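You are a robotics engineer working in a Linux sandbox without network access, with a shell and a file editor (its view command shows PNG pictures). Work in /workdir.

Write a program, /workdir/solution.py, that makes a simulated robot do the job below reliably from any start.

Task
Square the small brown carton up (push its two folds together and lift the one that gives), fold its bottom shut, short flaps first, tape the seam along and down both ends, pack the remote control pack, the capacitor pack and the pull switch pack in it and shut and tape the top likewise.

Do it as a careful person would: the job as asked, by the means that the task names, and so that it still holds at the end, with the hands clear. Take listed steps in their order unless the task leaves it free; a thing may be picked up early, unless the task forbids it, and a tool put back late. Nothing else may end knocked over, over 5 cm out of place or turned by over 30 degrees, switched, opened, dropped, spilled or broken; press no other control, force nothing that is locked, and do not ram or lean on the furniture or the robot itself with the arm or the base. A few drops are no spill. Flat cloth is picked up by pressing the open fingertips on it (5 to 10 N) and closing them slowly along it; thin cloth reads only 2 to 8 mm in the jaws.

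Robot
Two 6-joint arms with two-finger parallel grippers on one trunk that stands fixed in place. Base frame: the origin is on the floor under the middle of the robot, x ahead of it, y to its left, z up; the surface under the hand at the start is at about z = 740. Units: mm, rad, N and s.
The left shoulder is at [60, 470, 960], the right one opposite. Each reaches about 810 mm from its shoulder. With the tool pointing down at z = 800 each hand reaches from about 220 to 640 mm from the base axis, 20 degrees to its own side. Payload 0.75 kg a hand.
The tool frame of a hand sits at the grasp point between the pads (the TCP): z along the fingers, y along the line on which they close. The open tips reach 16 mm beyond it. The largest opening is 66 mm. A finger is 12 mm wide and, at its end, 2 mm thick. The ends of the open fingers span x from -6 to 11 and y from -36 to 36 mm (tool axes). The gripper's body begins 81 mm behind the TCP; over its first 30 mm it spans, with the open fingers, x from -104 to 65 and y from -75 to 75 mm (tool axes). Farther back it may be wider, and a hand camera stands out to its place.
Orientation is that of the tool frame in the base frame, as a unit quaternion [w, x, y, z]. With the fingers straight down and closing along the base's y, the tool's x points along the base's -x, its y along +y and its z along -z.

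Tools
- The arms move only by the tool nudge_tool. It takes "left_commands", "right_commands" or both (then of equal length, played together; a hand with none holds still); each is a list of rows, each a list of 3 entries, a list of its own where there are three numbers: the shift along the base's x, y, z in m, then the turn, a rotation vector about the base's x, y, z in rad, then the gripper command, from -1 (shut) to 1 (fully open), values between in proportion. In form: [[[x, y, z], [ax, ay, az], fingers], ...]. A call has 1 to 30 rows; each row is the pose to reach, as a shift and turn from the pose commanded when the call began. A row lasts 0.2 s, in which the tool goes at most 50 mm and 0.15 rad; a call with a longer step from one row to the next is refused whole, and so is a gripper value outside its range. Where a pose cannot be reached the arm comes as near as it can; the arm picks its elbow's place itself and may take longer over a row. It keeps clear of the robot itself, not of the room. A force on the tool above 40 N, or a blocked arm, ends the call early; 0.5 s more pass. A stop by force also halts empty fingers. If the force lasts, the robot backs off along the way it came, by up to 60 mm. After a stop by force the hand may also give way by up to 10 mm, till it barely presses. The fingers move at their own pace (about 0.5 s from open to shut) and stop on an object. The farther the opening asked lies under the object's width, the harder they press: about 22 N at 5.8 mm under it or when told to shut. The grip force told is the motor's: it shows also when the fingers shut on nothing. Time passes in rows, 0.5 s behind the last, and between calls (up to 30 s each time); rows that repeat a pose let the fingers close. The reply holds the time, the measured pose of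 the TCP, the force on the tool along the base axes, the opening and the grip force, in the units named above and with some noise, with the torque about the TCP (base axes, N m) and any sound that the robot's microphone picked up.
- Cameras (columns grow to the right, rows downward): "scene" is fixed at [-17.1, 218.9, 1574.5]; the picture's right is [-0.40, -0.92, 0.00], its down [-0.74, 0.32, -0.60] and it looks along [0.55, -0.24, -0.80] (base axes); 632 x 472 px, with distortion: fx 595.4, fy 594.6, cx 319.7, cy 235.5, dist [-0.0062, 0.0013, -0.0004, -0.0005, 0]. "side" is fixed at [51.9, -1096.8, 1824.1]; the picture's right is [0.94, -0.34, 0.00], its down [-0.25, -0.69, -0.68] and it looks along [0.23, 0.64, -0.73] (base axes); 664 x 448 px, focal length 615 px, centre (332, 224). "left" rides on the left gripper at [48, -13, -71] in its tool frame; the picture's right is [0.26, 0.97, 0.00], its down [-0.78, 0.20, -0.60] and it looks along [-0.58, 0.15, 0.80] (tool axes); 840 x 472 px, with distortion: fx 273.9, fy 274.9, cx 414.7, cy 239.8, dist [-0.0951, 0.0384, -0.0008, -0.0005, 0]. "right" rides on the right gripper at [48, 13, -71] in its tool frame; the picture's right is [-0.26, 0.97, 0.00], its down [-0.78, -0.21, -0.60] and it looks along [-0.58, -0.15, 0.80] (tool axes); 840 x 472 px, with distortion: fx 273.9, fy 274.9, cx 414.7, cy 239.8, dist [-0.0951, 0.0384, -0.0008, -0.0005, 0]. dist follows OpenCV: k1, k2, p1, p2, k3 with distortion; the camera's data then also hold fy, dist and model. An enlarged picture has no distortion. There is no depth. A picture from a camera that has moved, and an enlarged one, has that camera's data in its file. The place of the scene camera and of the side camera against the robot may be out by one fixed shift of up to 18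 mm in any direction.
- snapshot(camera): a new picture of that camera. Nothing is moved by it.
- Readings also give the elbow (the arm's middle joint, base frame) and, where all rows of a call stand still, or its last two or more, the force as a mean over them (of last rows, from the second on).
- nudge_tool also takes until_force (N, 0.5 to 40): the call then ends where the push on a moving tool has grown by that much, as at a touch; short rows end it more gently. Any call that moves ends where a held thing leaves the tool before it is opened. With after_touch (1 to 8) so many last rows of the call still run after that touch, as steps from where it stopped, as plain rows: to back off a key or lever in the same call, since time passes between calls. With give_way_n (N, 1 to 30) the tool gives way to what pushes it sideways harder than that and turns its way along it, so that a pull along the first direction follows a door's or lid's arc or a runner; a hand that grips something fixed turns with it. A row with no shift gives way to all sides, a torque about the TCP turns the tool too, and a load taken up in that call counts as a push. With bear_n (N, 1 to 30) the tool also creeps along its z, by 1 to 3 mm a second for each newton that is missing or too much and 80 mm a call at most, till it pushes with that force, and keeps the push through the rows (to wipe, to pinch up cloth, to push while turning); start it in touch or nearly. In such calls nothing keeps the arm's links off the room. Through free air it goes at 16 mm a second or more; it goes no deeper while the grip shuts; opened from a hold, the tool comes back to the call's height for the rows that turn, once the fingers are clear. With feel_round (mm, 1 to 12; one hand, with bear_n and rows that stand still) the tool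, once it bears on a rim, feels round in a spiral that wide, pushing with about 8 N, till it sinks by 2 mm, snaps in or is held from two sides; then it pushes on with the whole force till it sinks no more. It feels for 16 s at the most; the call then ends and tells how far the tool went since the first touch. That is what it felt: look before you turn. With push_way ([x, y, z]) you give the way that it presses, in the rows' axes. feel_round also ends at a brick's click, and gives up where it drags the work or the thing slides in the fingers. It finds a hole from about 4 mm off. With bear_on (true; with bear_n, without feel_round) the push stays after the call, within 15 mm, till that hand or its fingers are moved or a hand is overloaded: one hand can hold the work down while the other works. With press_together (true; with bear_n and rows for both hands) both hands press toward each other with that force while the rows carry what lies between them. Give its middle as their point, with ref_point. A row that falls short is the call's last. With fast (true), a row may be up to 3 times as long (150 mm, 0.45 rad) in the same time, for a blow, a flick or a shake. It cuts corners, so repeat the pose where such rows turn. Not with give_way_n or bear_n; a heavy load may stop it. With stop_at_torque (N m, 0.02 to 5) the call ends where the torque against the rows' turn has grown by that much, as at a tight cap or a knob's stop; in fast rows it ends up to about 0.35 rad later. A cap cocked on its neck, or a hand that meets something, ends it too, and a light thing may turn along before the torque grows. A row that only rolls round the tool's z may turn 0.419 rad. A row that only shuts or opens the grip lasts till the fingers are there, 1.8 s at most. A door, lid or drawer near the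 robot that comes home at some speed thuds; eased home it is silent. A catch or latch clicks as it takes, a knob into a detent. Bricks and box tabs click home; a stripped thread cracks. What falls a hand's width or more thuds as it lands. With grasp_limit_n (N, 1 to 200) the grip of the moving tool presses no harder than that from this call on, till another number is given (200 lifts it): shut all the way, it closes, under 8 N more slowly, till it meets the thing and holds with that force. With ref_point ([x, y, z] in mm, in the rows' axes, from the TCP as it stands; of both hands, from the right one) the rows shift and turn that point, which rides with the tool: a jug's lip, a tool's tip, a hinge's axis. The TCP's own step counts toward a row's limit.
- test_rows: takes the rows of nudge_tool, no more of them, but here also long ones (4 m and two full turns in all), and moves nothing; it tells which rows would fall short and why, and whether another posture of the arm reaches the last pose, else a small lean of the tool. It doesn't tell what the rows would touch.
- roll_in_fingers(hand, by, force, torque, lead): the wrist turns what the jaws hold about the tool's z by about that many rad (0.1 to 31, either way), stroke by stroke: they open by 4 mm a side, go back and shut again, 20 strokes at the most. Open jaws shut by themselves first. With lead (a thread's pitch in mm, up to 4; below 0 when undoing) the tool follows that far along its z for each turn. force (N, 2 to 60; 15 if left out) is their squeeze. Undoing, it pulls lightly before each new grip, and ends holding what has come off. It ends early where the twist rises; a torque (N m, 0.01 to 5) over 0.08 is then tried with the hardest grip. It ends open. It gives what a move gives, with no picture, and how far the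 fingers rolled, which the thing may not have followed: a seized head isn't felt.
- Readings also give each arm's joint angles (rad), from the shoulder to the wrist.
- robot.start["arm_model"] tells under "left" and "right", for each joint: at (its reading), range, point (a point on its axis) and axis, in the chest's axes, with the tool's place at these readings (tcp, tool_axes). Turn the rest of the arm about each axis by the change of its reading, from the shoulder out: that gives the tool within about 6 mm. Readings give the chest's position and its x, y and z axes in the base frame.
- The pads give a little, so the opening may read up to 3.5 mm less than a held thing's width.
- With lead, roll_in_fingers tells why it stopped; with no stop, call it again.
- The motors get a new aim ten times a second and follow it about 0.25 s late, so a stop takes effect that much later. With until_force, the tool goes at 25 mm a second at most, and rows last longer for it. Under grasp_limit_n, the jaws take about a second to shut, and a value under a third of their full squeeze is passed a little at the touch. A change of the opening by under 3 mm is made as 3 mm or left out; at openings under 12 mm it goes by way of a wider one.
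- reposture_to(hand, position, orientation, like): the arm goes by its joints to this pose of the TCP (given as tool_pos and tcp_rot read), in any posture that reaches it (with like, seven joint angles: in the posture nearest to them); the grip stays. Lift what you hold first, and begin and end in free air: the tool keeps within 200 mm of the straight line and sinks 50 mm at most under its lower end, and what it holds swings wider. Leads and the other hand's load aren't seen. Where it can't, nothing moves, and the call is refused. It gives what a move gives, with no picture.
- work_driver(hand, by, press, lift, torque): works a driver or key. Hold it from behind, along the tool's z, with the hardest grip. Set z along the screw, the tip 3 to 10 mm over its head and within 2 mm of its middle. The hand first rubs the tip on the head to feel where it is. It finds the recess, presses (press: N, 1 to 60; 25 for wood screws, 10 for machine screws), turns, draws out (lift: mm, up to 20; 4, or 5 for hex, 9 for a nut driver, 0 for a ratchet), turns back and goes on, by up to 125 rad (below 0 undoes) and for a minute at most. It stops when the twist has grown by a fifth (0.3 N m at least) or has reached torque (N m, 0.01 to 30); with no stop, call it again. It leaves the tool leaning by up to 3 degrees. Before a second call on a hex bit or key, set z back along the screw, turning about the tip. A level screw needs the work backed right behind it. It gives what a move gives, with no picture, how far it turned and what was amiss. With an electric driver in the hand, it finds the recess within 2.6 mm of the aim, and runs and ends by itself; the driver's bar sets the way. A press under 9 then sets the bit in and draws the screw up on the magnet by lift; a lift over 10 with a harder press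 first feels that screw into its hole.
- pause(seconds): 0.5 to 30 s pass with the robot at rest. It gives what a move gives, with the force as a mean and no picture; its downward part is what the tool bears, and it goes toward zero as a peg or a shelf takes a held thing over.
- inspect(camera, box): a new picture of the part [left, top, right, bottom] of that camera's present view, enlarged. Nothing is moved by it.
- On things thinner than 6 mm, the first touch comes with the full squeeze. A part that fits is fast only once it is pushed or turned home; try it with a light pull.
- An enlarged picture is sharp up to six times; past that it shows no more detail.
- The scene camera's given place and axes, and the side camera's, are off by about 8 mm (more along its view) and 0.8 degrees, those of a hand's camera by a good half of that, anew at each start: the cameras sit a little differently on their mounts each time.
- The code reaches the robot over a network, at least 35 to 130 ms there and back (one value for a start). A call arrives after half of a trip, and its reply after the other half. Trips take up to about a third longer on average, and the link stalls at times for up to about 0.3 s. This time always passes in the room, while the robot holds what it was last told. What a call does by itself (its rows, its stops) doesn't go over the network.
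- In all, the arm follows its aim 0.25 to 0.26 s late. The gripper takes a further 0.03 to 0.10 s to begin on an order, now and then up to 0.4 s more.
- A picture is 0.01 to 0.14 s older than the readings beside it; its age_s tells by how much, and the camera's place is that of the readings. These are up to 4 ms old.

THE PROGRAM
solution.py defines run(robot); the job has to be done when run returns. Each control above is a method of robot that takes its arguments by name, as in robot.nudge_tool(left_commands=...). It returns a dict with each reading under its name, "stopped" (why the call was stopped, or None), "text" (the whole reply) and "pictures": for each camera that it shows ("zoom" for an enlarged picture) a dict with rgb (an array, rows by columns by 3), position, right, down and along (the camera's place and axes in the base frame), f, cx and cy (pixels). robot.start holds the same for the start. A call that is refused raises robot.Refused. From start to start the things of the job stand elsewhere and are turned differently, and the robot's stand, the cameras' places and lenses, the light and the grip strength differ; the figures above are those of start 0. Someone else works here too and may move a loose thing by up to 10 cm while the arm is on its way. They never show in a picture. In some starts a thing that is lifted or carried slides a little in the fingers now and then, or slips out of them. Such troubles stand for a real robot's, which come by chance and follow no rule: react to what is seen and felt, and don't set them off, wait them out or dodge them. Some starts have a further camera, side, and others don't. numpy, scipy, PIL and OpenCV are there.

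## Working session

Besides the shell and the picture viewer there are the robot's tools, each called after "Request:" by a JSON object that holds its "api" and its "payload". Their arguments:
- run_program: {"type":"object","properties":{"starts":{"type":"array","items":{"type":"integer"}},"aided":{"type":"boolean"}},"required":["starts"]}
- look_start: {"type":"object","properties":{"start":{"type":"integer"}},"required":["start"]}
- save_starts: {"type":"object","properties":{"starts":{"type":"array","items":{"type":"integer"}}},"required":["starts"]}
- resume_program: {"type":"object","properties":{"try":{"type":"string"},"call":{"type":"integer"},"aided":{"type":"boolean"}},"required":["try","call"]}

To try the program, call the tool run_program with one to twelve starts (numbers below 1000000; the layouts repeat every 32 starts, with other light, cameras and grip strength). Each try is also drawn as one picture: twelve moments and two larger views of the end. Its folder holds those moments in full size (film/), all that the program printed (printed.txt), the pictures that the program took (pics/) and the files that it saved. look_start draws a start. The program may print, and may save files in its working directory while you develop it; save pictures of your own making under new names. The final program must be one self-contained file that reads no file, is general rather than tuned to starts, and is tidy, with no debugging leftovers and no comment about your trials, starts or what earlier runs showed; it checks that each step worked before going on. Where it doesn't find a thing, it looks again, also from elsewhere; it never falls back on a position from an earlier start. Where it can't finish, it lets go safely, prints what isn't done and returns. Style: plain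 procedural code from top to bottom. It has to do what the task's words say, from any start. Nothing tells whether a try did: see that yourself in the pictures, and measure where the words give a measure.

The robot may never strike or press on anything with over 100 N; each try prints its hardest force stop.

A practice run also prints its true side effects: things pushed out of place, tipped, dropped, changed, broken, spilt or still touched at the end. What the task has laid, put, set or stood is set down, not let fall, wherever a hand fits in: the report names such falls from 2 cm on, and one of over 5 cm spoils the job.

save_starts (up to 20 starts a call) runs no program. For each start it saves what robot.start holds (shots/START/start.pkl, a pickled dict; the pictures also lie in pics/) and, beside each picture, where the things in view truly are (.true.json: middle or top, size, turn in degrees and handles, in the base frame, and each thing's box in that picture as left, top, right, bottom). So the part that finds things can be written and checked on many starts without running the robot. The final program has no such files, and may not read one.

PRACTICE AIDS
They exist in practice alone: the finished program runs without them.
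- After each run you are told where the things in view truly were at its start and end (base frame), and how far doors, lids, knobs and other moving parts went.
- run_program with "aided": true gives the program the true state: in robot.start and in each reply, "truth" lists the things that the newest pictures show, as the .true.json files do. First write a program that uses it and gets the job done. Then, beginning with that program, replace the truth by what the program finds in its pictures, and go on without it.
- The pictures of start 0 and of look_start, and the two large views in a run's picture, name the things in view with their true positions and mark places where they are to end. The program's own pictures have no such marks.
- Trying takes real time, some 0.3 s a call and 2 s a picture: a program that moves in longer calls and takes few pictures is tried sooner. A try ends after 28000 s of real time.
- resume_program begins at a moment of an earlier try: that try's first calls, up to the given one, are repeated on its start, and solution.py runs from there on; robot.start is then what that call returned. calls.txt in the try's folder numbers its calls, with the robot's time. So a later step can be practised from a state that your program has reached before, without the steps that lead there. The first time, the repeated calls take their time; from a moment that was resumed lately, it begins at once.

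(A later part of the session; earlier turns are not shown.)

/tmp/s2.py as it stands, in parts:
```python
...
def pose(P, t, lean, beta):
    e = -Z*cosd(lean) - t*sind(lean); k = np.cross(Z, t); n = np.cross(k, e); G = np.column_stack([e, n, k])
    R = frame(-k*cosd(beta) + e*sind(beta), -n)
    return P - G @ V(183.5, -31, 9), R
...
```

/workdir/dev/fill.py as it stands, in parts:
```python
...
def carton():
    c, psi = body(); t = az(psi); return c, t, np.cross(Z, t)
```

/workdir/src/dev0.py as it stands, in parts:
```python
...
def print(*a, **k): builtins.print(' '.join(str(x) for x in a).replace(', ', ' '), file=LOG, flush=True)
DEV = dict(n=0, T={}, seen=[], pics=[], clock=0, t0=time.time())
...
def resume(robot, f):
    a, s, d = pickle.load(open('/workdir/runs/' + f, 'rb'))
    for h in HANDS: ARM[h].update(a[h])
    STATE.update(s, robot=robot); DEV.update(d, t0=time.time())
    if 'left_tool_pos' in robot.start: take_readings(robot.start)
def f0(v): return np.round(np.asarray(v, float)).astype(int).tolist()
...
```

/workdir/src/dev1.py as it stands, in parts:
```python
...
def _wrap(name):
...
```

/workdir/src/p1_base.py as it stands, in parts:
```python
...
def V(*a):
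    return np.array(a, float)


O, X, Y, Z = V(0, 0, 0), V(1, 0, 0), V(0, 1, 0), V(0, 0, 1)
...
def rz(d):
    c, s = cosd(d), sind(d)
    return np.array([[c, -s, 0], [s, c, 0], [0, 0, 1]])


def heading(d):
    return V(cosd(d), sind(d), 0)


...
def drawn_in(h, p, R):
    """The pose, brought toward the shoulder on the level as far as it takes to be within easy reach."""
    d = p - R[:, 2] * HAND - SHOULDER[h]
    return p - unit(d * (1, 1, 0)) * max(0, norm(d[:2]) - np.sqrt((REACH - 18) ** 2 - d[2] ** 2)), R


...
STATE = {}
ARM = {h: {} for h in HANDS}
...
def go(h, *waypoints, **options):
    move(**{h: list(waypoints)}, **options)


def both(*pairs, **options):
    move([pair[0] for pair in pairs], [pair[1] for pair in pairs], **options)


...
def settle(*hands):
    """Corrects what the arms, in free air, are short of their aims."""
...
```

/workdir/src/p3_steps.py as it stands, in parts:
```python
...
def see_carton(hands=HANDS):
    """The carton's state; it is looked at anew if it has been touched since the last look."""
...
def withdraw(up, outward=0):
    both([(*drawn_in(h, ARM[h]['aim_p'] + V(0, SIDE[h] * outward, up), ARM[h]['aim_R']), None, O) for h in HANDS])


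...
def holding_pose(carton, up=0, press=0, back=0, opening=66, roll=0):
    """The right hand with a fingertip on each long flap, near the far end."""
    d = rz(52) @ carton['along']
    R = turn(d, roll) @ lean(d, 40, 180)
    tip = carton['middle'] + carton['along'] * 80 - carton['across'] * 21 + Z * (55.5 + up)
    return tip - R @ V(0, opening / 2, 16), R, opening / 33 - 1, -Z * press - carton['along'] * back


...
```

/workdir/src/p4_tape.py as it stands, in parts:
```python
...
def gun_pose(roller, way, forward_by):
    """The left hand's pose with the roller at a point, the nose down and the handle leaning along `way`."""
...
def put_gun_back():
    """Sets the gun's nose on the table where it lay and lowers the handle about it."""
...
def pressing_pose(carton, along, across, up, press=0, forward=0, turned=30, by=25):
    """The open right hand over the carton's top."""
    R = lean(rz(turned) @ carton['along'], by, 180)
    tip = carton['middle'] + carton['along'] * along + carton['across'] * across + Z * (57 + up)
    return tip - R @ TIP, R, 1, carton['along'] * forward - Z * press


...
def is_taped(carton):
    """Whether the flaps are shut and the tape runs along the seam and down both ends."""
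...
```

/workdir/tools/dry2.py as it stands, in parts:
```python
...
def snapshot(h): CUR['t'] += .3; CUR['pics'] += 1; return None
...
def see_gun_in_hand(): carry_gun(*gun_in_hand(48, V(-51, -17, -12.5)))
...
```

```bash
cd /workdir
cat src/p3_steps.py
```

```text
# ---------------------------------------------------------------- looking

# Where a camera goes to see the flat carton: x, y toward its own side, z, its picture's up, wrist flipped.
CALIBRATION_POSES = [(362, 227, 1062, 158, False), (238, 22, 1117, 177, False), (279, -38, 1111, 12, False),
                     (490, 187, 1107, -39, False), (350, 210, 960, 100, False), (426, 190, 1023, 71, True),
                     (297, 50, 1057, 8, True), (330, 300, 1110, 90, False)]
BENCH = V(380, 20, TABLE)


def aim_camera(h, eye, target, up, above=18):
    """The tool pose that puts the hand's camera at `eye` with the target above its axis, clear of the fingers."""
    position, axes = ARM[h]['mount']
    R = frame(target - eye, -up) @ turn(X, -above) @ axes.T
    return eye - R @ position, R


def look_from(h, eye, target, up, flipped=False):
    """A list of the view from there; it is empty if the arm does not get there."""
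    try:
        swing(h, *drawn_in(h, *aim_camera(h, eye, target, up)), grip=1, flipped=flipped)
    except STATE['troubles']:
        return []
    return [snapshot(h)]


def park(h):
    swing(h, *aim_camera(h, V(330, SIDE[h] * 360, 1110), BENCH, Z), grip=1)


def survey():
    """Calibrates on the flat carton and finds it, the gun, the packs and the table's edge; False if it can't."""
    for h in HANDS:
        park(h)
    views = []
    for h in HANDS:
        for x, y, z, up, flipped in CALIBRATION_POSES:
            views += look_from(h, V(x, SIDE[h] * y, z), BENCH, heading(-SIDE[h] * up), flipped)
        park(h)
    place = V(*BENCH[:2], 90)
    place = calibrate_from(views, place + search(views[:2] + views[-2:], flat_carton(place), BENCH, BROWN, 200, 45, 14))
    if place is None:
        return False
    STATE.update(carton=carton_at(*place, 2), guesses=[], edge=table_edge(views[::3]), things={})
    for name in (GUN, *PACKS):
        guess, span, swing_by = ((400, 350, 0, 0), 200, 60) if name == GUN else ((550, -150, 90, 0), 280, 90)
        near = [view for view in views if (view['name'] == 'left') == (name == GUN)]
        STATE['things'][name] = fit_thing(name, near, guess, span, swing_by)
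        if STATE['things'][name] is None:
            find_thing(name, guess, span)
    return True


def find_thing(name, guess, span):
    """Looks for a pack or the gun on the table, from one place after another."""
    target, views = V(*guess[:2], TABLE + 20), []
    near, far = HANDS if name == GUN else HANDS[::-1]
    for h, back, aside, up in ((near, 110, 40, -X), (near, 60, 120, Z), (near, 170, 100, -X), (near, -60, 120, Z),
                               (far, 60, 120, Z), (far, -60, 200, Z)):
        eye = V(np.clip(target[0] - back, 290, 520), SIDE[h] * max(SIDE[h] * target[1] + aside, 120), 1100)
        views += look_from(h, eye, target, up)
        if len(views) > 1:
            place = fit_thing(name, views[-2:], guess, span, *((180,) if name == GUN else (90, (0, 1))))
            if place is not None:
                STATE['things'][name] = place
                return place
    raise RuntimeError('the %s is not to be seen' % name)


def expect(*cartons):
    """Notes states that the carton may be in after what is about to be done, the likeliest first."""
    STATE['guesses'] = [*cartons, *STATE['guesses'], STATE['carton']][:4]


def see_carton(hands=HANDS):
    """The carton's state; it is looked at anew if it has been touched since the last look."""
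    if not STATE['guesses']:
        return STATE['carton']
    views, target = [], STATE['guesses'][0]['middle']
    for eye in (V(330, 300, 1120), V(430, 270, 1130), V(290, 380, 1060), V(360, 200, 1150)):
        views = views[-2:] + [view for h in hands for view in look_from(h, eye * (1, SIDE[h], 1), target, Z)]
        if views:
            carton, met = fit_carton(views, STATE['guesses'])
            if met > .6:
                STATE.update(carton=carton, guesses=[])
                return carton
    raise RuntimeError('the carton is not to be made out')


# ---------------------------------------------------------------- choosing places

def hand_points(p, R, grip=1, push=None):
    opening = 33 * (grip + 1)
    body = [middle + grid(*[np.linspace(-1, 1, 6)] * 3) * half for middle, half in HAND_PARTS]
    return p + np.vstack(finger_points(1, opening) + finger_points(-1, opening) + body) @ R.T


def clearance(points, shapes):
    middles, axes, halves = (np.concatenate(part) for part in zip(*shapes))
    outside = np.abs(np.einsum('pnj,njk->pnk', points[:, None] - middles, axes)) - halves
    return (norm(outside.clip(0), axis=2) + outside.max(2).clip(None, 0)).min(initial=100)


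def obstacles(but=None):
    return [thing_at(name, place, GUN_BULK) for name, place in STATE['things'].items() if name != but]


def turning_place():
    """Where the carton, flat or being turned over, and the hands on it keep clear of all else."""
    poses = fold_tips(carton_at(0, OPENING_SHIFT, 90, 2), 2, 0, 0)
    for tipped, roll, out, up in ((0, 0, 0, 20), (0, 90, 30, 25), (-45, 45, 30, 25), (-90, 0, 30, 25)):
        poses += clamp(carton_at(0, 0, 90), tipped, roll, out, up, gap=20)
    footprint = grid(np.linspace(-127, 127 + OPENING_DRIFT, 9), np.linspace(-185, 185, 13) + OPENING_SHIFT, [TABLE + 5])
    points = np.vstack([hand_points(*pose) for pose in poses] + [footprint])
    points = points[points[:, 2] < TABLE + 80]

    def merit(place):
        return -sum(max(0, 16 - clearance(points + place, [other])) ** 2 for other in others) - norm(place - 350 * X)
    others = obstacles()
    return max(grid(np.arange(max(305, STATE['edge'] + 75), 386, 5), np.arange(-130, 41, 10), [0]), key=merit)[:2]


def taping_place():
    """Where the carton, its seam slanting from the left arm to the right, leaves room to take the gun."""
    hand = np.vstack([hand_points(*gun_grasp(STATE['things'][GUN], up)) for up in (0, 40, 80)])

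    def merit(place):
        return min(clearance(hand, [carton_at(*place, standing=True, other_end=0)['shape']]), 18) + place[1] / 4
    return max((V(max(322 + y / 2, STATE['edge'] + 95), y, 38 + y / 8) for y in range(-15, 26, 5)), key=merit)


def is_at(carton, place, within=15, turned=6):
    return norm(carton['fit'][:2] - place[:2]) < within and abs(carton['yaw'] - place[2]) < turned


def approach(poses, flipped=False):
    """Brings both hands, one after the other, to their poses in free air."""
    for h, (p, R, grip, *_) in zip(HANDS, poses):
        try:
            swing(h, *drawn_in(h, p, R), grip, flipped)
        except STATE['robot'].Refused:
            swing(h, *drawn_in(h, p + V(0, SIDE[h] * 70, 70), R), grip, flipped)
            go(h, drawn_in(h, p, R))


def withdraw(up, outward=0):
    both([(*drawn_in(h, ARM[h]['aim_p'] + V(0, SIDE[h] * outward, up), ARM[h]['aim_R']), None, O) for h in HANDS])


# ---------------------------------------------------------------- squaring up

FRONT_CORNER = V(-1.6, 0, 16.2)    # of the shut fingers' end, when the tool leans
OPENING_SHIFT = 80                 # how far to the right the carton's middle goes as it is opened
OPENING_DRIFT = 20                 # and how far from the robot


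def slide_flat(carton, place):
    """Slides the flat carton to (x, y, yaw) under two fingertips."""
    def tips(x, up, push):
        out = [heading(x[2]) * SIDE[h] for h in HANDS]
        return [(V(*x[:2], TABLE + 10 + up) + d * 120 - lean(-d, 10) @ TIP, lean(-d, 10), -1, push) for d in out]
    start = carton['fit'][:3]
    pull = np.r_[place[:2] - start[:2], 0] / max(norm(place[:2] - start[:2]) / 3.5, 5)
    approach(tips(start, 80, O))
    both(tips(start, 12, O), step=20)
    settle(*HANDS)
    expect(carton_at(*place, 2))
    both(tips(start, 0, O), tips(start, 0, -Z * 9), step=5, dwell=1)
    both(*[tips(start + (place - start) * u, 0, pull - Z * 9) for u in np.linspace(0, 1, 6)], step=10, dwell=1)
    both(tips(place, 0, -Z * 5), tips(place, 5, O), tips(place, 60, O), step=12)


def fold_tips(carton, square, tipped, squeeze, lift=0):
    """Fingertips at the carton's two folds, once it is opened to `square` and tipped up about its right foot."""
    def travel(angle):
        return WIDE * (1 - cosd(angle) - np.interp(angle, (32, 85), (.152, 0))) * (angle > 32)
    u, wall = -carton['along'], square - tipped
    foot = V(*carton['fit'][:2], TABLE) + u * (LONG - WIDE * cosd(carton['square'])) / 2
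    foot = foot + u * (travel(wall) - travel(carton['square']))
    low_fold = foot + LONG * (Z * sind(tipped) - u * cosd(tipped))
    high_fold = foot + WIDE * (u * cosd(wall) + Z * sind(wall))
    diagonal, skin = unit(high_fold - low_fold), u * BOARD * sind(wall)
    by = np.interp(square, (48, 85, 135), (21, 51, 56))
    left = low_fold - skin + Z * (lift + 9.6 * sind(by) + np.interp(square, (20, 45), (-1.5, 3)))
    left_push = squeeze * diagonal * (1, 1, tipped > 0) - Z * np.interp(square, (6, 32), (7, 0)) * (lift == 0)
    right = high_fold + skin + Z * (lift - min(square / 4, 10 + tipped / 5, 14))
    RL, RR = lean(u, by), lean(-u, np.interp(square, (10, 60, 85, 110, 140), (11, 4, 4, 12, 30)))
    return [(left - RL @ FRONT_CORNER, RL, -1, left_push), (right - RR @ FRONT_CORNER, RR, -1, -squeeze * diagonal)]


def open_carton(carton, attempt):
    """Pushes the folds together, lifts the one that gives and bends the walls past square, so that they stay."""
    def apart(poses, left, right):
        return [(p + carton['along'] * by, *rest) for (p, *rest), by in zip(poses, (left, -right))]

    def fold_gap(key):
        return norm(np.subtract(*[ARM[h][key + 'p'] + ARM[h][key + 'R'] @ FRONT_CORNER for h in HANDS]))
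    start = carton['square']
    approach(apart(fold_tips(carton, start, 0, 0, 70), 10, 12))
    both(apart(fold_tips(carton, start, 0, 0, 10), 7, 10), step=20)
    settle(*HANDS)
    opened = carton['fit'][:2] - carton['along'][:2] * OPENING_SHIFT
    expect(carton_at(*opened, carton['yaw'], 84), carton_at(*opened, carton['yaw'], 50), altered(carton, 3, 18))
    both(apart(fold_tips(carton, start, 0, 0), 7, 10), step=4, dwell=1)
    carton = carton_at(*(carton['middle'] + carton['along'] * 7)[:2], carton['yaw'], start)
    squeezes = (2, 6, 12, 20, 32, 45, 58, 72, 85), np.array((22, 22, 21, 17, 14, 11, 9, 8, 7))
    first = np.interp(start, *squeezes) * (1 + .15 * attempt)
    go('right', apart(fold_tips(carton, start, 0, 4), 0, -4)[1], step=5)
    both(*[fold_tips(carton, start, 0, first * share) for share in (.3, .6, .85, 1)], step=4, dwell=1)
    for angles in ((6, 12, 20, 32), (45, 58), (72, 85)):
        way = [fold_tips(carton, a, 0, min(first, np.interp(a, *squeezes) + 3 * attempt * (a < 25)))
               for a in angles if a > start]
        if way:
            both(*way, step=7, dwell=1)
            if start < 30 and angles[0] < 60 and abs(fold_gap('') - fold_gap('aim_')) > 16:
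                raise RuntimeError('the fold did not give')
    both(*[fold_tips(carton, 85 + tipped, tipped, 6) for tipped in (0, 10, 20, 30, 40, 51)], step=12)
    wait(10)
    both(*[fold_tips(carton, 95 + .8 * tipped, tipped, tipped / 10) for tipped in (50, 40, 30, 20, 10, 0)], step=12)
    both(apart(fold_tips(carton, 95, 0, 0, 10), 40, 45), apart(fold_tips(carton, 95, 0, 0, 120), 60, 70), step=20)


# ---------------------------------------------------------------- turning and moving the carton

def clamp(carton, tipped, roll, out, up, squeeze=0, gap=0, lift=0):
    """Both hands on the short walls, with the carton's near end tipped up by that much from lying.

    The fingertips are `out` and `up` from the walls' middles, as the carton lies.
    """
    away, along, upward = (rz(carton['yaw'] - 90) @ ry(tipped)).T
    height = 78 * cosd(tipped) + (127 if tipped > 0 else -54) * sind(tipped) + lift
    back = rz(carton['yaw'] - 90) @ ry(roll) @ Z
    poses = []
    for h in HANDS:
        inward = -SIDE[h] * along
        R = turn(np.cross(Z, inward), 6) @ frame(inward, np.cross(back, inward))
        tip = V(*carton['fit'][:2], TABLE + height) - inward * (113.3 + gap) + away * out + upward * up
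        poses.append((tip - R @ TIP, R, .2, inward * squeeze))
    return poses


def quarter_turn(carton, start, end, roll, out, up, result):
    """Rolls the carton, held by its short walls, over one edge."""
    def hands(tipped, *more):
        return clamp(carton, tipped, roll + tipped - start, out, up, *more)
    approach(hands(start, 0, 30, 120), flipped=True)
    both(hands(start, 0, 20), spin=.14)
    settle(*HANDS)
    expect(result)
    both(hands(start), hands(start, 8), step=6, dwell=1)
    both(hands(start, 8, 0, 12), step=6)
    both(*[hands(tipped, 8, 0, 12) for tipped in np.linspace(start, end, 9)], step=15, spin=.1)
    both(hands(end, 8), hands(end), hands(end, 0, 20, 5), step=6)
    both(hands(end, 0, 50, 130))


def shove(carton, place):
    """Moves the standing carton to (x, y, yaw) between the open fingers, at two of its corners."""
    def cage(x, up, gap):
        t, poses = heading(x[2]), []
        for h in HANDS:
            out = SIDE[h] * unit(t + np.cross(Z, t))
            corner = V(*x[:2], carton['middle'][2] + 19 + up) + SIDE[h] * (t * 113.3 + np.cross(Z, t) * 78.3)
            poses.append((corner - out * (27 - gap) - lean(-out, 20) @ TIP, lean(-out, 20), 1, O))
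        return poses
    start = carton['fit'][:3]
    end = place + V(0, 0, np.clip(place[2] - start[2], -5, 5))
    approach(cage(start, 85, 15))
    settle(*HANDS)
    expect(altered(carton, slice(3), place))
    both(cage(start, 0, 15), *[cage(start + (end - start) * u, 0, 0) for u in np.linspace(0, 1, 7)], step=12, dwell=1)
    both(cage(place, 0, 15), cage(place, 85, 15), step=20)


def drag(carton, place):
    """Moves the standing carton to (x, y, yaw) by its two short flaps."""
    def pinch(x, up, grip):
        t, poses = heading(x[2]), []
        for h in HANDS:
            out, angle = SIDE[h] * t, carton['flaps'][2 + SIDE[h]]
            R = turn(t, -25 if h == 'left' else -10) @ frame(out * sind(angle) - Z * cosd(angle), t)
            hinge = V(*x[:2], carton['middle'][2] + 47.5) + out * 111.7
            poses.append((hinge + 42 * (Z * cosd(angle) - out * sind(angle)) + Z * up, R, grip))
        return poses
    start = carton['fit'][:3]
    approach(pinch(start, 100, .3))
    both(pinch(start, 60, .3))
    settle(*HANDS)
    expect(altered(carton, slice(3), place))
    both(pinch(start, 0, .3), step=15)
    both(pinch(start, 0, -1), dwell=1, grasp_limit_n=200)
    both(*[pinch(start + (place - start) * u, 1, -1) for u in np.linspace(0, 1, 7)], step=10, spin=.06, dwell=1)
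    both(pinch(place, 1, .3), dwell=1)
    both(pinch(place, 60, .3))
    withdraw(50)


# ---------------------------------------------------------------- flaps

def flap_point(carton, h, long, angle, radius, off):
    """A point `off` outside a flap on that hand's side, `radius` from its hinge, and the flap's outward normal."""
    out = SIDE[h] * carton['across' if long else 'along']
    hinge = carton['middle'] + (out * 76.6 + Z * 50.5 if long else out * 110 + Z * 47.5)
    normal = Z * sind(angle) + out * cosd(angle)
    return hinge + radius * (Z * cosd(angle) - out * sind(angle)) + off * normal, normal


def fold_short_flaps(carton, attempt):
    """Folds both short flaps well past shut and holds them, so that they spring back no farther than shut."""
    def tips(angle, radius, off, push):
        poses = []
        for h in HANDS:
            point, normal = flap_point(carton, h, False, max(angle, carton['flaps'][2 + SIDE[h]] - 4), radius, 3 + off)
            R = lean(-SIDE[h] * carton['along'], 15, -90)
            point, R = point - R[:, 0] * 12, turn(np.cross(R[:, 0], Z), -7) @ R
            poses.append((point - R @ TIP, R, -1, -push * normal))
        return poses

    def radius(angle):
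        return np.interp(max(angle, carton['fit'][SHORT_FLAPS].max()), (10, 30, 60, 100), (58, 55, 48, 42))
    before = tips(-20, radius(0), 22, 0)
    approach([(p + Z * 70, *rest) for p, *rest in before])
    both(before)
    settle(*HANDS)
    expect(altered(carton, SHORT_FLAPS, 84))
    both(*[tips(a, radius(a), 0, push) for a, push in ((0, 0), (5, 2), (10, 4), (20, 4), (30, 4), (45, 4))], step=3.5)
    both(*[tips(a, radius(a), 0, 4) for a in (60, 80, 100, 120, 135, 146)], step=7)
    wait(14 + 8 * attempt)
    both(*[tips(a, 42, 0, 0) for a in np.linspace(146, 60, 5)], tips(60, 45, 30, 0), step=15)
    withdraw(85)


def spread_long_flaps(carton):
    """Bends both long flaps out and down, so that a hand gets into the carton."""
    def tips(angle, radius=52, off=0, push=0):
        poses = []
        for h in HANDS:
            point, normal = flap_point(carton, h, True, min(angle, carton['flaps'][1 + SIDE[h]]), radius, -4 - off)
            R = lean(-SIDE[h] * carton['along'], 35)
            poses.append((point - R @ TIP, R, -1, push * normal))
        return poses
    before = tips(20, off=14)
    approach([(p + Z * 75, *rest) for p, *rest in before])
    settle(*HANDS)
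    expect(altered(carton, LONG_FLAPS, -77))
    both(before, step=15)
    both(*[tips(-a, push=min(7, a / 8)) for a in range(0, 121, 15)], step=8)
    wait(6)
    both(*[tips(-a, off=off) for a, off in ((100, 0), (80, 5), (60, 10), (40, 20))], step=15)
    withdraw(70, 40)


def holding_pose(carton, up=0, press=0, back=0, opening=66, roll=0):
    """The right hand with a fingertip on each long flap, near the far end."""
    d = rz(52) @ carton['along']
    R = turn(d, roll) @ lean(d, 40, 180)
    tip = carton['middle'] + carton['along'] * 80 - carton['across'] * 21 + Z * (55.5 + up)
    return tip - R @ V(0, opening / 2, 16), R, opening / 33 - 1, -Z * press - carton['along'] * back


def fold_long_flaps(carton):
    """Folds both long flaps shut; the right hand takes both over and stays, holding them down."""
    def tips(angle, off=0, push=0):
        poses = []
        for h in HANDS:
            now = max(angle, carton['flaps'][1 + SIDE[h]])
            more, face = np.interp(now, (-45, 0), (14, 0)), max(now, -35)
            point, normal = flap_point(carton, h, True, face, 55, off + 4 - SIDE[h])
            point += flap_point(carton, h, True, now, 76, 3)[0] - flap_point(carton, h, True, face, 76, 3)[0]
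            R = (lean(rz(-135) @ carton['along'], 42 + more) if h == 'left' else
                 lean(rz(52) @ carton['along'], 40 + more, 180))
            poses.append((point + carton['along'] * 80 - R @ TIP, R, -1, -push * normal))
        return poses
    start = carton['fit'][LONG_FLAPS].min()
    before = tips(start, 25)
    approach([(p + Z * 70, *rest) for p, *rest in before])
    both(before)
    settle(*HANDS)
    expect(altered(carton, slice(4, 8), 90), altered(carton, LONG_FLAPS, 45))
    schedule = (-65, 3), (-50, 4), (-35, 4), (-20, 5), (0, 5), (5, 6), (15, 9), (30, 9), (45, 8), (60, 8), (75, 9), (90, 11)
    both(tips(start), *[tips(a, 0, push) for a, push in schedule if a > start], step=5.5)
    go('right', *[holding_pose(carton, 2, 9, 0, opening, 12) for opening in np.linspace(0, 66, 12)])
    go('right', holding_pose(carton, 0, 20), spin=.05, dwell=1)
    away = ARM['left']['aim_p'] + carton['across'] * 60 + carton['along'] * 30 + Z * 110
    go('left', tips(90, 10)[0], (away,), step=20)
```

```bash
cd /workdir; ls runs/077_start23 | head -30 | tr '\n' ' '; ls runs/077_start23/pics | wc -l; ls runs/077_start23/pics | tail -5; grep -n "run_tape\|put_gun\|take_gun" runs/077_start{0,23,25,17,6,19}/log.txt | head -40 | cut -c1-80; sed -n 1,200p src/p2_vision.py
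```

```text
01.pkl 02.pkl 03.pkl 04.pkl 05.pkl 06.pkl 07.pkl 08.pkl 09.pkl 10.pkl 11.pkl 12.pkl 13.pkl 14.pkl 15.pkl 16.pkl 17.pkl 18.pkl 19.pkl 20.pkl 21.pkl 22.pkl 23.pkl 24.pkl 25.pkl 26.pkl 27.pkl 28.pkl 29.pkl 30.pkl 180
576_right.png
578_left.json
578_left.png
580_right.json
580_right.png
runs/077_start0/log.txt:16:08 take_gun call 160 t 328
runs/077_start0/log.txt:18:09 run_tape call 175 t 356 8
runs/077_start0/log.txt:20:10 put_gun_back call 197 t 407
runs/077_start0/log.txt:27:12 take_gun call 226 t 461
runs/077_start0/log.txt:29:13 run_tape call 241 t 488 15
runs/077_start0/log.txt:31:14 put_gun_back call 262 t 538
runs/077_start0/log.txt:38:16 take_gun call 291 t 593
runs/077_start0/log.txt:40:17 run_tape call 308 t 621 1
runs/077_start0/log.txt:42:18 put_gun_back call 327 t 668
runs/077_start0/log.txt:49:20 take_gun call 356 t 722
runs/077_start0/log.txt:51:21 run_tape call 372 t 750 11
runs/077_start0/log.txt:53:22 put_gun_back call 394 t 801
runs/077_start0/log.txt:60:24 take_gun call 423 t 855
runs/077_start0/log.txt:62:25 run_tape call 440 t 884 5
runs/077_start0/log.txt:64:26 put_gun_back call 459 t 930
runs/077_start0/log.txt:71:28 take_gun call 488 t 984
runs/077_start0/log.txt:74:30 put_gun_back call 507 t 1013
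runs/077_start23/log.txt:14:07 take_gun call 139 t 286
runs/077_start23/log.txt:16:08 run_tape call 155 t 316 8
runs/077_start23/log.txt:18:09 put_gun_back call 174 t 363
runs/077_start23/log.txt:25:11 take_gun call 203 t 419
runs/077_start23/log.txt:27:12 run_tape call 220 t 450 15
runs/077_start23/log.txt:29:13 put_gun_back call 242 t 501
runs/077_start23/log.txt:36:15 take_gun call 271 t 558
runs/077_start23/log.txt:38:16 run_tape call 289 t 589 1
runs/077_start23/log.txt:40:17 put_gun_back call 311 t 641
runs/077_start23/log.txt:47:19 take_gun call 340 t 697
runs/077_start23/log.txt:49:20 run_tape call 356 t 727 11
runs/077_start23/log.txt:51:21 put_gun_back call 377 t 778
runs/077_start23/log.txt:58:23 take_gun call 406 t 835
runs/077_start23/log.txt:60:24 run_tape call 422 t 865 5
runs/077_start23/log.txt:62:25 put_gun_back call 441 t 912
runs/077_start23/log.txt:69:27 take_gun call 470 t 968
runs/077_start23/log.txt:71:28 run_tape call 487 t 999 19
runs/077_start23/log.txt:73:29 put_gun_back call 508 t 1050
runs/077_start25/log.txt:16:08 take_gun call 159 t 330
runs/077_start25/log.txt:18:09 run_tape call 175 t 360 8
runs/077_start25/log.txt:20:10 put_gun_back call 194 t 407
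runs/077_start25/log.txt:60:25 take_gun call 445 t 855
runs/077_start25/log.txt:62:26 run_tape call 461 t 884 8

# ---------------------------------------------------------------- pictures
# A colour is a weighting of log R, G and B that is greater on a thing than round it.

LIGHT, BROWN = V(1, 1, 1) / 3, V(2, -1, -1)
CORNERS = grid((-1, 1), (-1, 1), (-1, 1))
HAND_PARTS = [(V(-12, 0, -90), V(32, 80, 18)), (V(-8, 0, -150), V(36, 38, 50)), (V(-80, 0, -120), V(40, 26, 32)),
              (V(38, 0, -78), V(24, 24, 14))]


def project(view, points):
    fx, fy, cx, cy, k1, k2, p1, p2 = view['lens']
    x, y, z = np.moveaxis((points - view['position']) @ view['axes'], -1, 0)
    x, y = x / np.maximum(z, 1), y / np.maximum(z, 1)
    r2 = np.minimum(x * x + y * y, 4.5)
    bend = 1 + k1 * r2 + k2 * r2 * r2
    return np.stack([cx + fx * (x * bend + 2 * p1 * x * y + p2 * (r2 + 2 * x * x)),
                     cy + fy * (y * bend + p1 * (r2 + 2 * y * y) + 2 * p2 * x * y)], -1)


def sample(image, pixels):
    """The image's values at these pixels; nan outside it."""
    flat = pixels.reshape(-1, 2).astype(np.float32)
    rows = np.vstack([flat, np.zeros((512 - len(flat) % 512, 2), np.float32)]).reshape(-1, 512, 2)
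    values = cv2.remap(image, rows, None, cv2.INTER_LINEAR, borderValue=np.nan)
    return values.ravel()[:len(flat)].reshape(pixels.shape[:-1])


def camera_pose(h, read, offset, mount):
    p, R = tool(h, read + offset)
    return p + R @ mount[0], R @ mount[1]


def finger_points(sign, opening):
    """Points, in tool axes, that span the blade and the root of a finger."""
    blade = [(x, sign * (opening / 2 + y), 17 - d) for d in np.linspace(0, 70, 8)
             for x in (-2 - .36 * d, 8.5 + .2 * d) for y in (.1 * d - 1, 3.5 + .42 * d)]
    root = grid(np.linspace(-30, 22, 5), sign * (opening / 2 + np.linspace(7, 36, 4)), np.linspace(-75, -36, 5))
    return [np.array(blade), root]


def robot_mask(view):
    """Where the arms, and what they hold, hide the room in a picture."""
    mask = np.zeros(view['rgb'].shape[:2], np.uint8)
    for h, arm in ARM.items():
        parts = finger_points(1, arm['opening']) + finger_points(-1, arm['opening']) + arm['holds']
        links = []
        if h != view['name']:
            parts = parts + [middle + CORNERS * half for middle, half in HAND_PARTS]
            shoulder, _, elbow, wrist = forward(h, arm['read'] + arm['offset'])[3][:4]
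            links = [np.vstack([a + (b - a) * u + CORNERS * 42 for u in np.linspace(0, 1, 6)])
                     for a, b in ((shoulder, elbow), (elbow, wrist))]
        for points in [arm['p'] + part @ arm['R'].T for part in parts] + links:
            points = points[(points - view['position']) @ view['axes'][:, 2] > 8]
            if len(points) > 2:
                cv2.fillConvexPoly(mask, cv2.convexHull(project(view, points).clip(-4000, 4000).astype(np.int32)), 1)
    return cv2.dilate(mask, np.ones((7, 7), np.uint8)) > 0


def view_of(name, picture):
    """A picture with its camera where, as far as is known, it truly is."""
    axes = np.column_stack([picture[k] for k in ('right', 'down', 'along')])
    view = dict(name=name, rgb=picture['rgb'], position=V(*picture['position']), axes=axes, features={},
                lens=(picture['f'], picture.get('fy', picture['f']), picture['cx'], picture['cy'],
                      *picture.get('dist', (0, 0, 0, 0))[:4]))
    if name in HANDS:
        arm = ARM[name]
        if 'told_mount' not in arm:
            arm['mount'] = arm['told_mount'] = (view['position'] - arm['p']) @ arm['R'], arm['R'].T @ axes
        R = axes @ arm['told_mount'][1].T
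        view['read'] = inverse_near(name, view['position'] - R @ arm['told_mount'][0], R, arm['read'])
        view['position'], view['axes'] = camera_pose(name, view['read'], arm['offset'], arm['mount'])
    view['hidden'] = robot_mask(view)
    return view


def snapshot(name):
    return view_of(name, call('snapshot', camera=name)['pictures'][name])


def feature(view, colour, blur=1.0):
    """How much of a colour each pixel has; nan where the robot hides it."""
    key = (*colour, blur)
    if key not in view['features']:
        image = np.log(view['rgb'] + np.float32(12)) @ np.float32(colour)
        view['features'][key] = np.where(view['hidden'], np.float32('nan'), cv2.GaussianBlur(image, (0, 0), blur))
    return view['features'][key]


# ---------------------------------------------------------------- fitting shapes to edges
# A shape is a set of blocks: (middles, axes, half sizes). Its outline in a view is a set of short
# pieces: (block, [start, end, a point toward the inside] in its axes, whether the room lies behind).

EDGE_SIDES = np.array([np.insert(side, k, 0) for k in range(3) for side in grid((-1, 1), (-1, 1))])
EDGE_WAYS = 1 - np.abs(EDGE_SIDES)


def moved(shape, R, about, to):
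    middles, axes, halves = shape
    return to + (middles - about) @ R.T, R @ axes, halves


def piece_points(shape, pieces):
    block, local = pieces[:2]
    return shape[0][block, None] + local @ shape[1][block].transpose(0, 2, 1)


def outline(view, shape, length=22):
    middles, axes, halves = shape
    eyes = np.einsum('nij,ni->nj', axes, view['position'] - middles)
    on_rim = np.sum(EDGE_SIDES * eyes[:, None] > halves[:, None], 2) == 1
    block, edge = np.nonzero(on_rim & (halves @ EDGE_WAYS.T > 4))
    way, middle = EDGE_WAYS[edge], EDGE_SIDES[edge] * halves[block]
    inward = np.cross(way, eyes[block] - middle)
    inward *= (-np.sign(np.sum(inward * middle, 1)) / norm(inward, axis=1))[:, None]
    half = np.sum(way * halves[block], 1) - 2
    count = np.maximum(1, np.round(2 * half / length)).astype(int)
    k = np.repeat(np.arange(len(count)), count)
    cuts = (np.arange(len(k)) - (np.cumsum(count) - count)[k])[:, None] + (0, 1, .5)
    local = middle[k, None] + ((2 * cuts / count[k, None] - 1) * half[k, None])[..., None] * way[k, None]
    local[:, 2] += inward[k]
    block = block[k]
    start, end, inside = piece_points(shape, (block, local)).transpose(1, 0, 2)
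    rays = start + end - inside - view['position']
    distance = norm(rays, axis=1)
    steps = np.einsum('nij,mi->mnj', axes, rays / distance[:, None]) + 1e-9
    t0, t1 = (-halves - eyes) / steps, (halves - eyes) / steps
    enter, leave = np.minimum(t0, t1).max(2), np.maximum(t0, t1).min(2)
    behind = np.where((enter < leave) & (leave > 0), enter, np.inf).min(1) - distance
    seen = behind > 4.5
    return block[seen], local[seen], np.isinf(behind[seen])


def piece_pixels(view, shape, pieces):
    """Both ends of each piece in the picture, and its normal toward the inside."""
    start, end, inside = project(view, piece_points(shape, pieces)).transpose(1, 0, 2)
    normal = (end - start)[:, ::-1] * (1, -1)
    normal *= np.sign(np.sum(normal * (inside - (start + end) / 2), 1))[:, None]
    return start, end, normal / (norm(normal, axis=1)[:, None] + 1e-9)


def edge_profiles(view, shape, pieces, colour, reach, loose):
    """How strong a step lies at each half pixel across each piece.

    Against the room that is a step into the colour; one in brightness alone counts by the share `loose`.
    """
    start, end, normal = piece_pixels(view, shape, pieces)
    across = np.arange(-reach - 1.5, reach + 1.6, .5)
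    along = start[:, None] + (end - start)[:, None] * np.linspace(0, 1, 8)[:, None]
    pixels = along[:, None] + (across[:, None] * normal[:, None])[:, :, None]
    tone, light = (sample(feature(view, c), pixels).mean(2) for c in (colour, LIGHT))
    tone, light = tone[:, 6:] - tone[:, :-6], light[:, 6:] - light[:, :-6]
    tone = np.maximum(tone + np.minimum(tone, loose * np.abs(light)).clip(0), loose * np.abs(light) - .03)
    strength = np.where(pieces[2][:, None], tone, np.maximum(light, -.6 * light))
    strength[norm(end - start, axis=1) < 4] = np.nan
    return across[3:-3], strength, (start + end) / 2, normal


def find_edges(view, shape, pieces, colour, reach, loose):
    """The picture's edges within `reach` pixels of the pieces, and how many pieces were in sight."""
    across, strength, middle, normal = edge_profiles(view, shape, pieces, colour, reach + 1, loose)
    in_sight = np.isfinite(strength[:, len(across) // 2])
    before, here, after = strength[:, :-2], strength[:, 1:-1], strength[:, 2:]
    peaks = np.where((here >= before) & (here > after) & (here > .08), here, 0)
    rank = np.tanh(peaks / .3) * np.exp(-.5 * (across[1:-1] / reach) ** 2)
    found = np.flatnonzero(in_sight & (rank.max(1) > 0))
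    at = found, rank[found].argmax(1)
    offset = across[1:-1][at[1]] + .25 * (after[at] - before[at]) / (2 * here[at] - before[at] - after[at])
    return dict(view=view, pieces=tuple(part[found] for part in pieces), normal=normal[found], in_sight=in_sight.sum(),
                pixel=middle[found] + offset[:, None] * normal[found], weight=np.tanh(here[at] / .25))


def misses(edges, shape):
    middles = piece_points(shape, edges['pieces'])[:, :2].mean(1)
    return np.sum((project(edges['view'], middles) - edges['pixel']) * edges['normal'], 1)


def solve(all_edges, model, start, prior, spread, tolerance):
    """The parameters for which model(parameters, view) lies on the edges found; stray ones count little."""
    def residuals(x):
        parts = [(x - prior) / spread]
        for edges in all_edges:
            miss = misses(edges, model(x, edges['view'])) / tolerance
            parts.append(edges['weight'] * miss / (1 + miss * miss) ** .4)
        return np.concatenate(parts)
    return least_squares(residuals, start, x_scale=spread, ftol=1e-3, max_nfev=15).x


def refine(views, model, prior, spread, colour, reaches, pieces=outline, loose=0):
    """Fits a model to ever nearer edges. Gives its parameters and the share of its outline that is met."""
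    x = prior
    for reach in reaches:
        shapes = [(view, model(x, view)) for view in views]
        all_edges = [find_edges(view, shape, pieces(view, shape), colour, reach, loose) for view, shape in shapes]
        x = solve(all_edges, model, x, prior, spread, reach / 2.5)
    met = sum(np.sum(np.abs(misses(edges, model(x, edges['view']))) < 2.5) for edges in all_edges)
    return x, met / (sum(edges['in_sight'] for edges in all_edges) + 4), all_edges


def search(views, shape, about, colour, span, swing_by, step=8):
```

```bash
cd /workdir; cat > src/x4.py <<'E'
def run_tape(carton, held, drift):
    def roller(along, up, forward_by, push=0, press=0):
        return (*gun_pose(c + t * along + Z * up + amiss, t, forward_by), None, t * push - Z * press)

    def roller_now():
        arm = ARM['left']
        return arm['p'] + arm['R'] @ arm['push_at'] - c

    def roll(*stations, step=8, dwell=0):
        go('left', *[roller(*station) for station in stations], step=step, dwell=dwell)

    def roll_near(*stations, step=8, dwell=0):
        both(*[(roller(along, up, 0, push), holding_pose(held, 0, 20, max(0, push - 1.5)))
               for along, up, push in stations], step=step, dwell=dwell)

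    def roll_far(*stations, step):
        both(*[(roller(*station), pressing_pose(carton, -80, -20, 0, 20, -.8 * station[3])) for station in stations],
             step=step, dwell=1)
    def pics():
        snapshot('right'); snapshot('left'); print('pics', DEV['n'], f0(roller_now() @ rz(carton['yaw'])))
    c, t, k = carton['middle'], carton['along'], carton['across']
    amiss = O.copy()
    go('left', *[drawn_in('left', *pose[:2]) for pose in (
        gun_pose(V(260, 230, 980), heading(50), 0), gun_pose(V(*(c - t * 160 + k * 130)[:2], 950), t, 0),
        roller(-150, 65, 3))])
    see_gun_in_hand()
    pics()
    roll((-145, 6, 0), step=20)
    settle('left')
    STATE['heard'] = ''
    for push in (6, 7.5, 9):
        roll_near((-128, 6, 0), (-127, 6, push), dwell=1)
        roll_near((-127, 30, push + 1), (-127, 50, push + 1), dwell=2)
        if 'rip' in STATE['heard']:
            break
        roll_near((-140, 45, 0), (-140, 6, 0), step=12)
    else:
        raise RuntimeError('the tape did not stick')
    roll_near((-127, 70, 5), (-125, 82, 3))
    roll((-108, 80, 3, 1), (-104, 68, 4, 1, 5), (-85, 66, 4, 2, 7))
    pics()
    go('right', holding_pose(held, 25), pressing_pose(carton, 80, -120, 90, turned=25, by=42), step=15)
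    roll((-40, 66, 12, 2, 6), (0, 66, 15, 2, 6), (40, 66, 20, 2, 6), (75, 66, 30, 2, 6))
    go('right', pressing_pose(carton, 60, -140, 90, turned=25, by=42), pressing_pose(carton, -70, -120, 60, by=30),
       *[pressing_pose(carton, -80, -20, up, press) for up, press in ((25, 0), (0, 0), (0, 20))], step=20)
    roll((90, 66, 50, 2, 6), (100, 66, 62, 2, 5), dwell=1)
    pics()
    top = roller_now()[2]
    amiss[2] = top - 67
    for along in (110, 116, 122, 128, 134):
        roll((along, 66, 62, 0, 4), step=4, dwell=1)
        if roller_now()[2] < top - 6:
            break
    print('over at', along, f0(roller_now() @ rz(carton['yaw'])))
    roll_far((125, 50, 62, -1), (125, 49, 66, -4), step=3)
    amiss += t * (roller_now() @ t - 125)
    roll_far((125, 48, 76, -7), step=6)
    pics()
    roll_far((125, 25, 76, -7), step=4)
    roll_far((125, 2, 76, -7), step=4)
    roll_far((125, 8, 55, -6), step=8)
    for forward_by in (44, 38, 32, 26):
        if 'snap' not in STATE['heard']:
            roll_far((125, 12, forward_by, -7), step=8)
    roll((160, 30, 30), (170, 80, 30), step=15)
    go('right', pressing_pose(carton, -80, -20, 0), pressing_pose(carton, -80, -20, 25), step=12)
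    withdraw(60, 50)
_wrap('run_tape')
E
cat > src/x3.py <<'E'
def main(robot):
    resume(robot, '077_start23/08.pkl'); STATE['troubles'] = RuntimeError, robot.Refused
    c = STATE['carton']; run_tape(c, c, 0); put_gun_back(); print(is_taped(see_carton()))
E
cat tools/b.sh; sed -n 1,80p tools/dry2.py
```

```text
#!/bin/bash
# b.sh files... : dev build = src/p*.py + dev0 + files
cd /workdir; cat src/p[0-9]_*.py src/dev0.py "$@" > solution.py; python3 -m py_compile solution.py && echo ok
"""dry run of src/p*.py over the layouts: worst reach / clearances per call site"""
import sys, traceback, collections
exec(open('/workdir/tools/env2.py').read()); exec(open('/workdir/tools/body.py').read())
HP = {}
def body(h, a, w, tips=True):
    p, R, J, pts = forward(h, a); k = (h, round(w), tips)
    if k not in HP: HP[k] = handpts(h, w, tips)
    P = [p + HP[k] @ R.T, tube(pts[2], pts[3], 36), tube(pts[0], pts[2], 42)]
    if h == 'left' and 'gun' in STATE: P.append(p + (STATE['gun'][0] + GUNPTS @ STATE['gun'][1].T) @ R.T)
    return np.vstack(P)
WORST = collections.OrderedDict(); CUR = {}
def site():
    f = sys._getframe(2); out = []
    while f:
        n = f.f_code.co_filename
        if 'src/p' in n and 'p1_' not in n and f.f_code.co_name not in ('look_from', 'approach', 'work_till', '<lambda>', '<listcomp>', 'bring_to', 'run', 'roll'): out.append('%s:%d' % (f.f_code.co_name, f.f_lineno))
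        f = f.f_back
    return ' < '.join(out[:2])
def note(s, k, v):
    w = WORST.setdefault(s, {})
    if k not in w or v < w[k][0]: w[k] = (v, CUR['s'])
def check(s, seqs, free):
    n = len(next(iter(seqs.values()))); others = obstacles(GUN if 'gun' in STATE or 'take_gun:5' in s else CUR.get('pack') if s.startswith('pack:') else None) + [CUR['leaf']]
    cart = (STATE['guesses'] or [STATE['carton']])[0]['shape']
    for i in sorted(set(np.linspace(0, n-1, min(n, 12 if free else 7)).astype(int))):
        A = {h: seqs[h][i] if h in seqs else ARM[h]['aim'] for h in HANDS}
        P = {h: body(h, A[h], ARM[h]['opening']) for h in HANDS}
        note(s, 'gap', gap(P['left'][::2], P['right'][::2]))
        for h in seqs:
            q = P[h]; a = A[h]; p, R, J, pts = forward(h, a); st = q[(q[:, 0] < 150) & (abs(q[:, 1]) < 330)]
            if not s.startswith('put_gun_back'): note(s, 'tab', q[:, 2].min() - 740)
            if len(st): note(s, 'stand', st[:, 2].min() - 833)
            if pts[3][0] < 200 and abs(pts[3][1]) < 380: note(s, 'wristz', pts[3][2] - 935)
            note(s, h[0] + 'D', 600 - norm(pts[3] - pts[0]))
            if not free: note(s, h[0] + 'J5', abs(np.degrees(a[4])))
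            note(s, h[0] + 'lim', np.degrees(min((a - JOINT_MIN)[[0,1,3,4,5]].min(), (JOINT_MAX - a).min())))
            low = q[q[:, 2] < 1020]
            if len(low):
                if 'why' in pat and any(x in s for x in pat):
                    for nm, sh in [('cart', cart)] + [('thing%d' % j, o) for j, o in enumerate(others)]:
                        for b in range(len(sh[0])):
                            out = np.abs((low - sh[0][b]) @ sh[1][b]) - sh[2][b]; dd = norm(out.clip(0), axis=1) + out.max(1).clip(None, 0); j = dd.argmin()
                            if dd[j] < 4: print(CUR['s'], s, CUR.get('pack'), h, 'row', i, nm, b, 'd %.1f' % dd[j], 'tool', ((low[j] - p) @ R).round(), 'at', low[j].round(), 'carton', STATE['carton']['fit'][:3].round())
                note(s, 'things', clearance(low, others)); note(s, 'CART' if free else 'cart', clearance(low, [cart]))
def land(h, a, **k):
    set_aim(h, a, **k); ARM[h].update(read=a, p=ARM[h]['aim_p'], R=ARM[h]['aim_R'])
def play(rows, **o):
    s = site(); check(s, {h: [r[0] for r in rows[h]] for h in rows}, False); CUR['t'] += .2*len(next(iter(rows.values()))) + .8
    for h in rows:
        a, g, push = rows[h][-1]; land(h, a, grip=g, push=push); ARM[h]['opening'] = 33*(g+1)
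        if g == -1 and ('take_gun' in s or 'gun' in STATE and h == 'left'): ARM[h]['opening'] = 18
        if g == -1 and s.startswith('pack:'): ARM[h]['opening'] = 49
    if 'run_tape' in s or 'lay_far' in s: STATE['heard'] += 'rip' + (' snap' if 'gun' in STATE and CUR.setdefault('rt', 0) > 9 else ''); CUR['rt'] = CUR.get('rt', 0) + 1
    else: CUR['rt'] = 0
def reposture(h, a, trail):
    a0 = ARM[h].get('aim', a)
    if 'carton' in STATE: check(site(), {h: [a0 + (a - a0)*u for u in np.linspace(0, 1, 12)]}, True)
    CUR['t'] += 1.5 + np.abs(a - a0).max()
    land(h, a, command=tool(h, a), trail=trail, trim=np.zeros(6), push=O); return {'stopped': None}
def wait(t): CUR['t'] += t
def snapshot(h): CUR['t'] += .3; CUR['pics'] += 1; return None
def fit_carton(views, guesses): return guesses[0], 1
def fit_thing(name, views, guess, *a): return STATE['things'][name]
def back_off(): raise
def see_gun_in_hand(): carry_gun(*gun_in_hand(48, V(-51, -17, -12.5)))
def taped_points(views, carton, points): return np.ones(len(points), bool)
def shows_pack(*a): return True
_look_from = look_from
def look_from(*a):
    r = _look_from(*a)
    if not r: print('no look', CUR['s'], sys._getframe(1).f_code.co_name, a[0], a[1].round(), a[2].round())
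    return r
_pack = pack
def pack(name, carton): CUR['log'] += ' %s%s' % (carton['fit'][:2].round().astype(int), np.round(best_grasp(name, carton)[0])) + '%s%d/%d/%d/%d' % (best_grasp(name, carton)[1][0], *best_grasp(name, carton)[2:]); CUR['pack'] = name; _pack(name, carton)
_view_of = view_of
def survey():
    d, T = CUR['shot']; th = {GUN: T.get('red tape gun', shot(25)[1]['red tape gun'] if CUR['s'] > 23 else dict(centre=[410, 380], yaw=10)), **{n: T[n] for n in PACKS}}
    STATE.update(carton=carton_at(*flat_truth(T), 2), guesses=[], edge=CUR['edge'], things={n: V(*t['centre'][:2], t['yaw'], 0) for n, t in th.items()})
    L = [t for n, t in T.items() if 'leaflet' in n or 'easel' in n]
    CUR['leaf'] = (V(*(L[0]['centre'] if L else (STATE['things']['remote control pack'][0] + 175, STATE['things']['remote control pack'][1] + 70, 873)))[None], (rz(L[0]['yaw'] + 90 if L else 0) @ ry(36))[None], V(3, 210, 164)[None])
```

```bash
cd /workdir; tools/b.sh src/dev1.py src/x4.py src/x3.py; cat > tools/tr.sh <<'E'
#!/bin/bash
# tr.sh rundir : compact taping trace
cd /workdir; cat runs/$1*/log.txt | cut -c1-160; grep run_tape runs/$1*/trace.txt | sed -E 's/^([0-9]+) [0-9]+ run_tape/\1 /; s/ c\[[^]]*\] z[0-9]+//; s/ r\[[^]]*\] F\[[^]]*\] w[0-9]+//; s/ l\[[^]]*\]//' | tail -n +${2:-1} | cut -c1-100
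E
chmod +x tools/tr.sh
```

```text
ok
```

Request:
{"api": "resume_program", "payload": {"try": "077_start23", "call": 155, "aided": true}}

```text
start 23: the program ran to its end; ended at 408 s after 48 calls; force stops 0; side effects: none; picture: runs/078_start23/film.png
truly, at the start (base frame, mm): small brown carton middle [420.0, 36.0, 742.0], turned -103.0 degrees; remote control pack middle [575.0, -154.0, 755.0], turned -91.0 degrees; small brown carton inside top [377.0, 46.0, 818.0], turned -103.0 degrees; capacitor pack middle [573.0, -318.0, 759.0], turned -89.0 degrees; pull switch pack middle [469.0, -361.0, 757.0], turned -107.0 degrees; small brown carton left bottom flap middle [346.0, 90.0, 748.0], turned to 0.0 degrees (shut 90.0, open 0.0); small brown carton front bottom flap middle [334.0, 56.0, 742.0], turned to 0.0 degrees (shut 90.0, open 0.0); small brown carton left wall middle [429.0, 70.0, 748.0], turned to 2.0 degrees (shut 90.0, open 0.0); small brown carton back bottom flap middle [299.0, -89.0, 751.0], turned to 0.0 degrees (shut 90.0, open 0.0); small brown carton left top flap middle [511.0, 50.0, 748.0], turned to 0.0 degrees (shut 90.0, open 0.0); red tape gun middle [435.0, 244.0, 769.0], turned -2.0 degrees; small brown carton front top flap middle [507.0, 15.0, 742.0], turned to 0.0 degrees (shut 90.0, open 0.0); small brown carton back wall middle [386.0, -110.0, 751.0], turned to 178.0 degrees (shut 90.0, open 0.0); small brown carton right wall middle [378.0, -144.0, 744.0], turned to 2.0 degrees (shut 90.0, open 0.0); small brown carton right bottom flap middle [295.0, -125.0, 744.0], turned to -0.0 degrees (shut 90.0, open 0.0); small brown carton right top flap middle [460.0, -164.0, 744.0], turned to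 -0.0 degrees (shut 90.0, open 0.0)
truly, at the end (base frame, mm): small brown carton middle [269.0, 60.0, 866.0], turned -143.0 degrees; remote control pack middle [575.0, -154.0, 755.0], turned -91.0 degrees; small brown carton inside top [315.0, -1.0, 911.0], turned -143.0 degrees; capacitor pack middle [573.0, -318.0, 759.0], turned -89.0 degrees; pull switch pack middle [469.0, -361.0, 757.0], turned -107.0 degrees; small brown carton right bottom flap middle [257.0, -45.0, 913.0], turned to 90.3 degrees (shut 90.0, open 0.0); small brown carton left wall middle [404.0, 67.0, 866.0], turned to 90.0 degrees (shut 90.0, open 0.0); small brown carton left bottom flap middle [374.0, 44.0, 913.0], turned to 90.3 degrees (shut 90.0, open 0.0); small brown carton right wall middle [226.0, -69.0, 866.0], turned to 90.0 degrees (shut 90.0, open 0.0); small brown carton back bottom flap middle [339.0, -31.0, 917.0], turned to 90.3 degrees (shut 90.0, open 0.0); small brown carton back wall middle [362.0, -62.0, 866.0], turned to 90.0 degrees (shut 90.0, open 0.0); red tape gun middle [438.0, 243.0, 769.0], turned -1.0 degrees; small brown carton front bottom flap middle [292.0, 30.0, 917.0], turned to 90.3 degrees (shut 90.0, open 0.0); small brown carton left top flap middle [404.0, 67.0, 782.0], turned to -0.0 degrees (shut 90.0, open 0.0); small brown carton right top flap middle [226.0, -68.0, 782.0], turned to 0.0 degrees (shut 90.0, open 0.0); small brown carton back top flap middle [362.0, -62.0, 778.0], turned to -0.0 degrees (shut 90.0, open 0.0)
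truly, parts that move: small brown carton left bottom flap turns from 90 (shut) to 0 (open) degrees: 0 at the start, 0 to 140.7 on the way, 90.3 at the end; small brown carton front bottom flap turns from 90 (shut) to 0 (open) degrees: 0 at the start, 0 to 90.4 on the way, 90.3 at the end; small brown carton left wall turns from 90 (shut) to 0 (open) degrees: 2 at the start, 2 to 135 on the way, 90 at the end; small brown carton back bottom flap turns from 90 (shut) to 0 (open) degrees: 0 at the start, 0 to 90.4 on the way, 90.3 at the end; small brown carton left top flap turns from 90 (shut) to 0 (open) degrees: 0 at the start, 0 to 0 on the way, -0 at the end; small brown carton front top flap turns from 90 (shut) to 0 (open) degrees: 0 at the start, -5.1 to 1.4 on the way, 1.3 at the end; small brown carton back wall turns from 90 (shut) to 0 (open) degrees: 178 at the start, 45 to 178 on the way, 90 at the end; small brown carton right wall turns from 90 (shut) to 0 (open) degrees: 2 at the start, 2 to 135 on the way, 90 at the end
```

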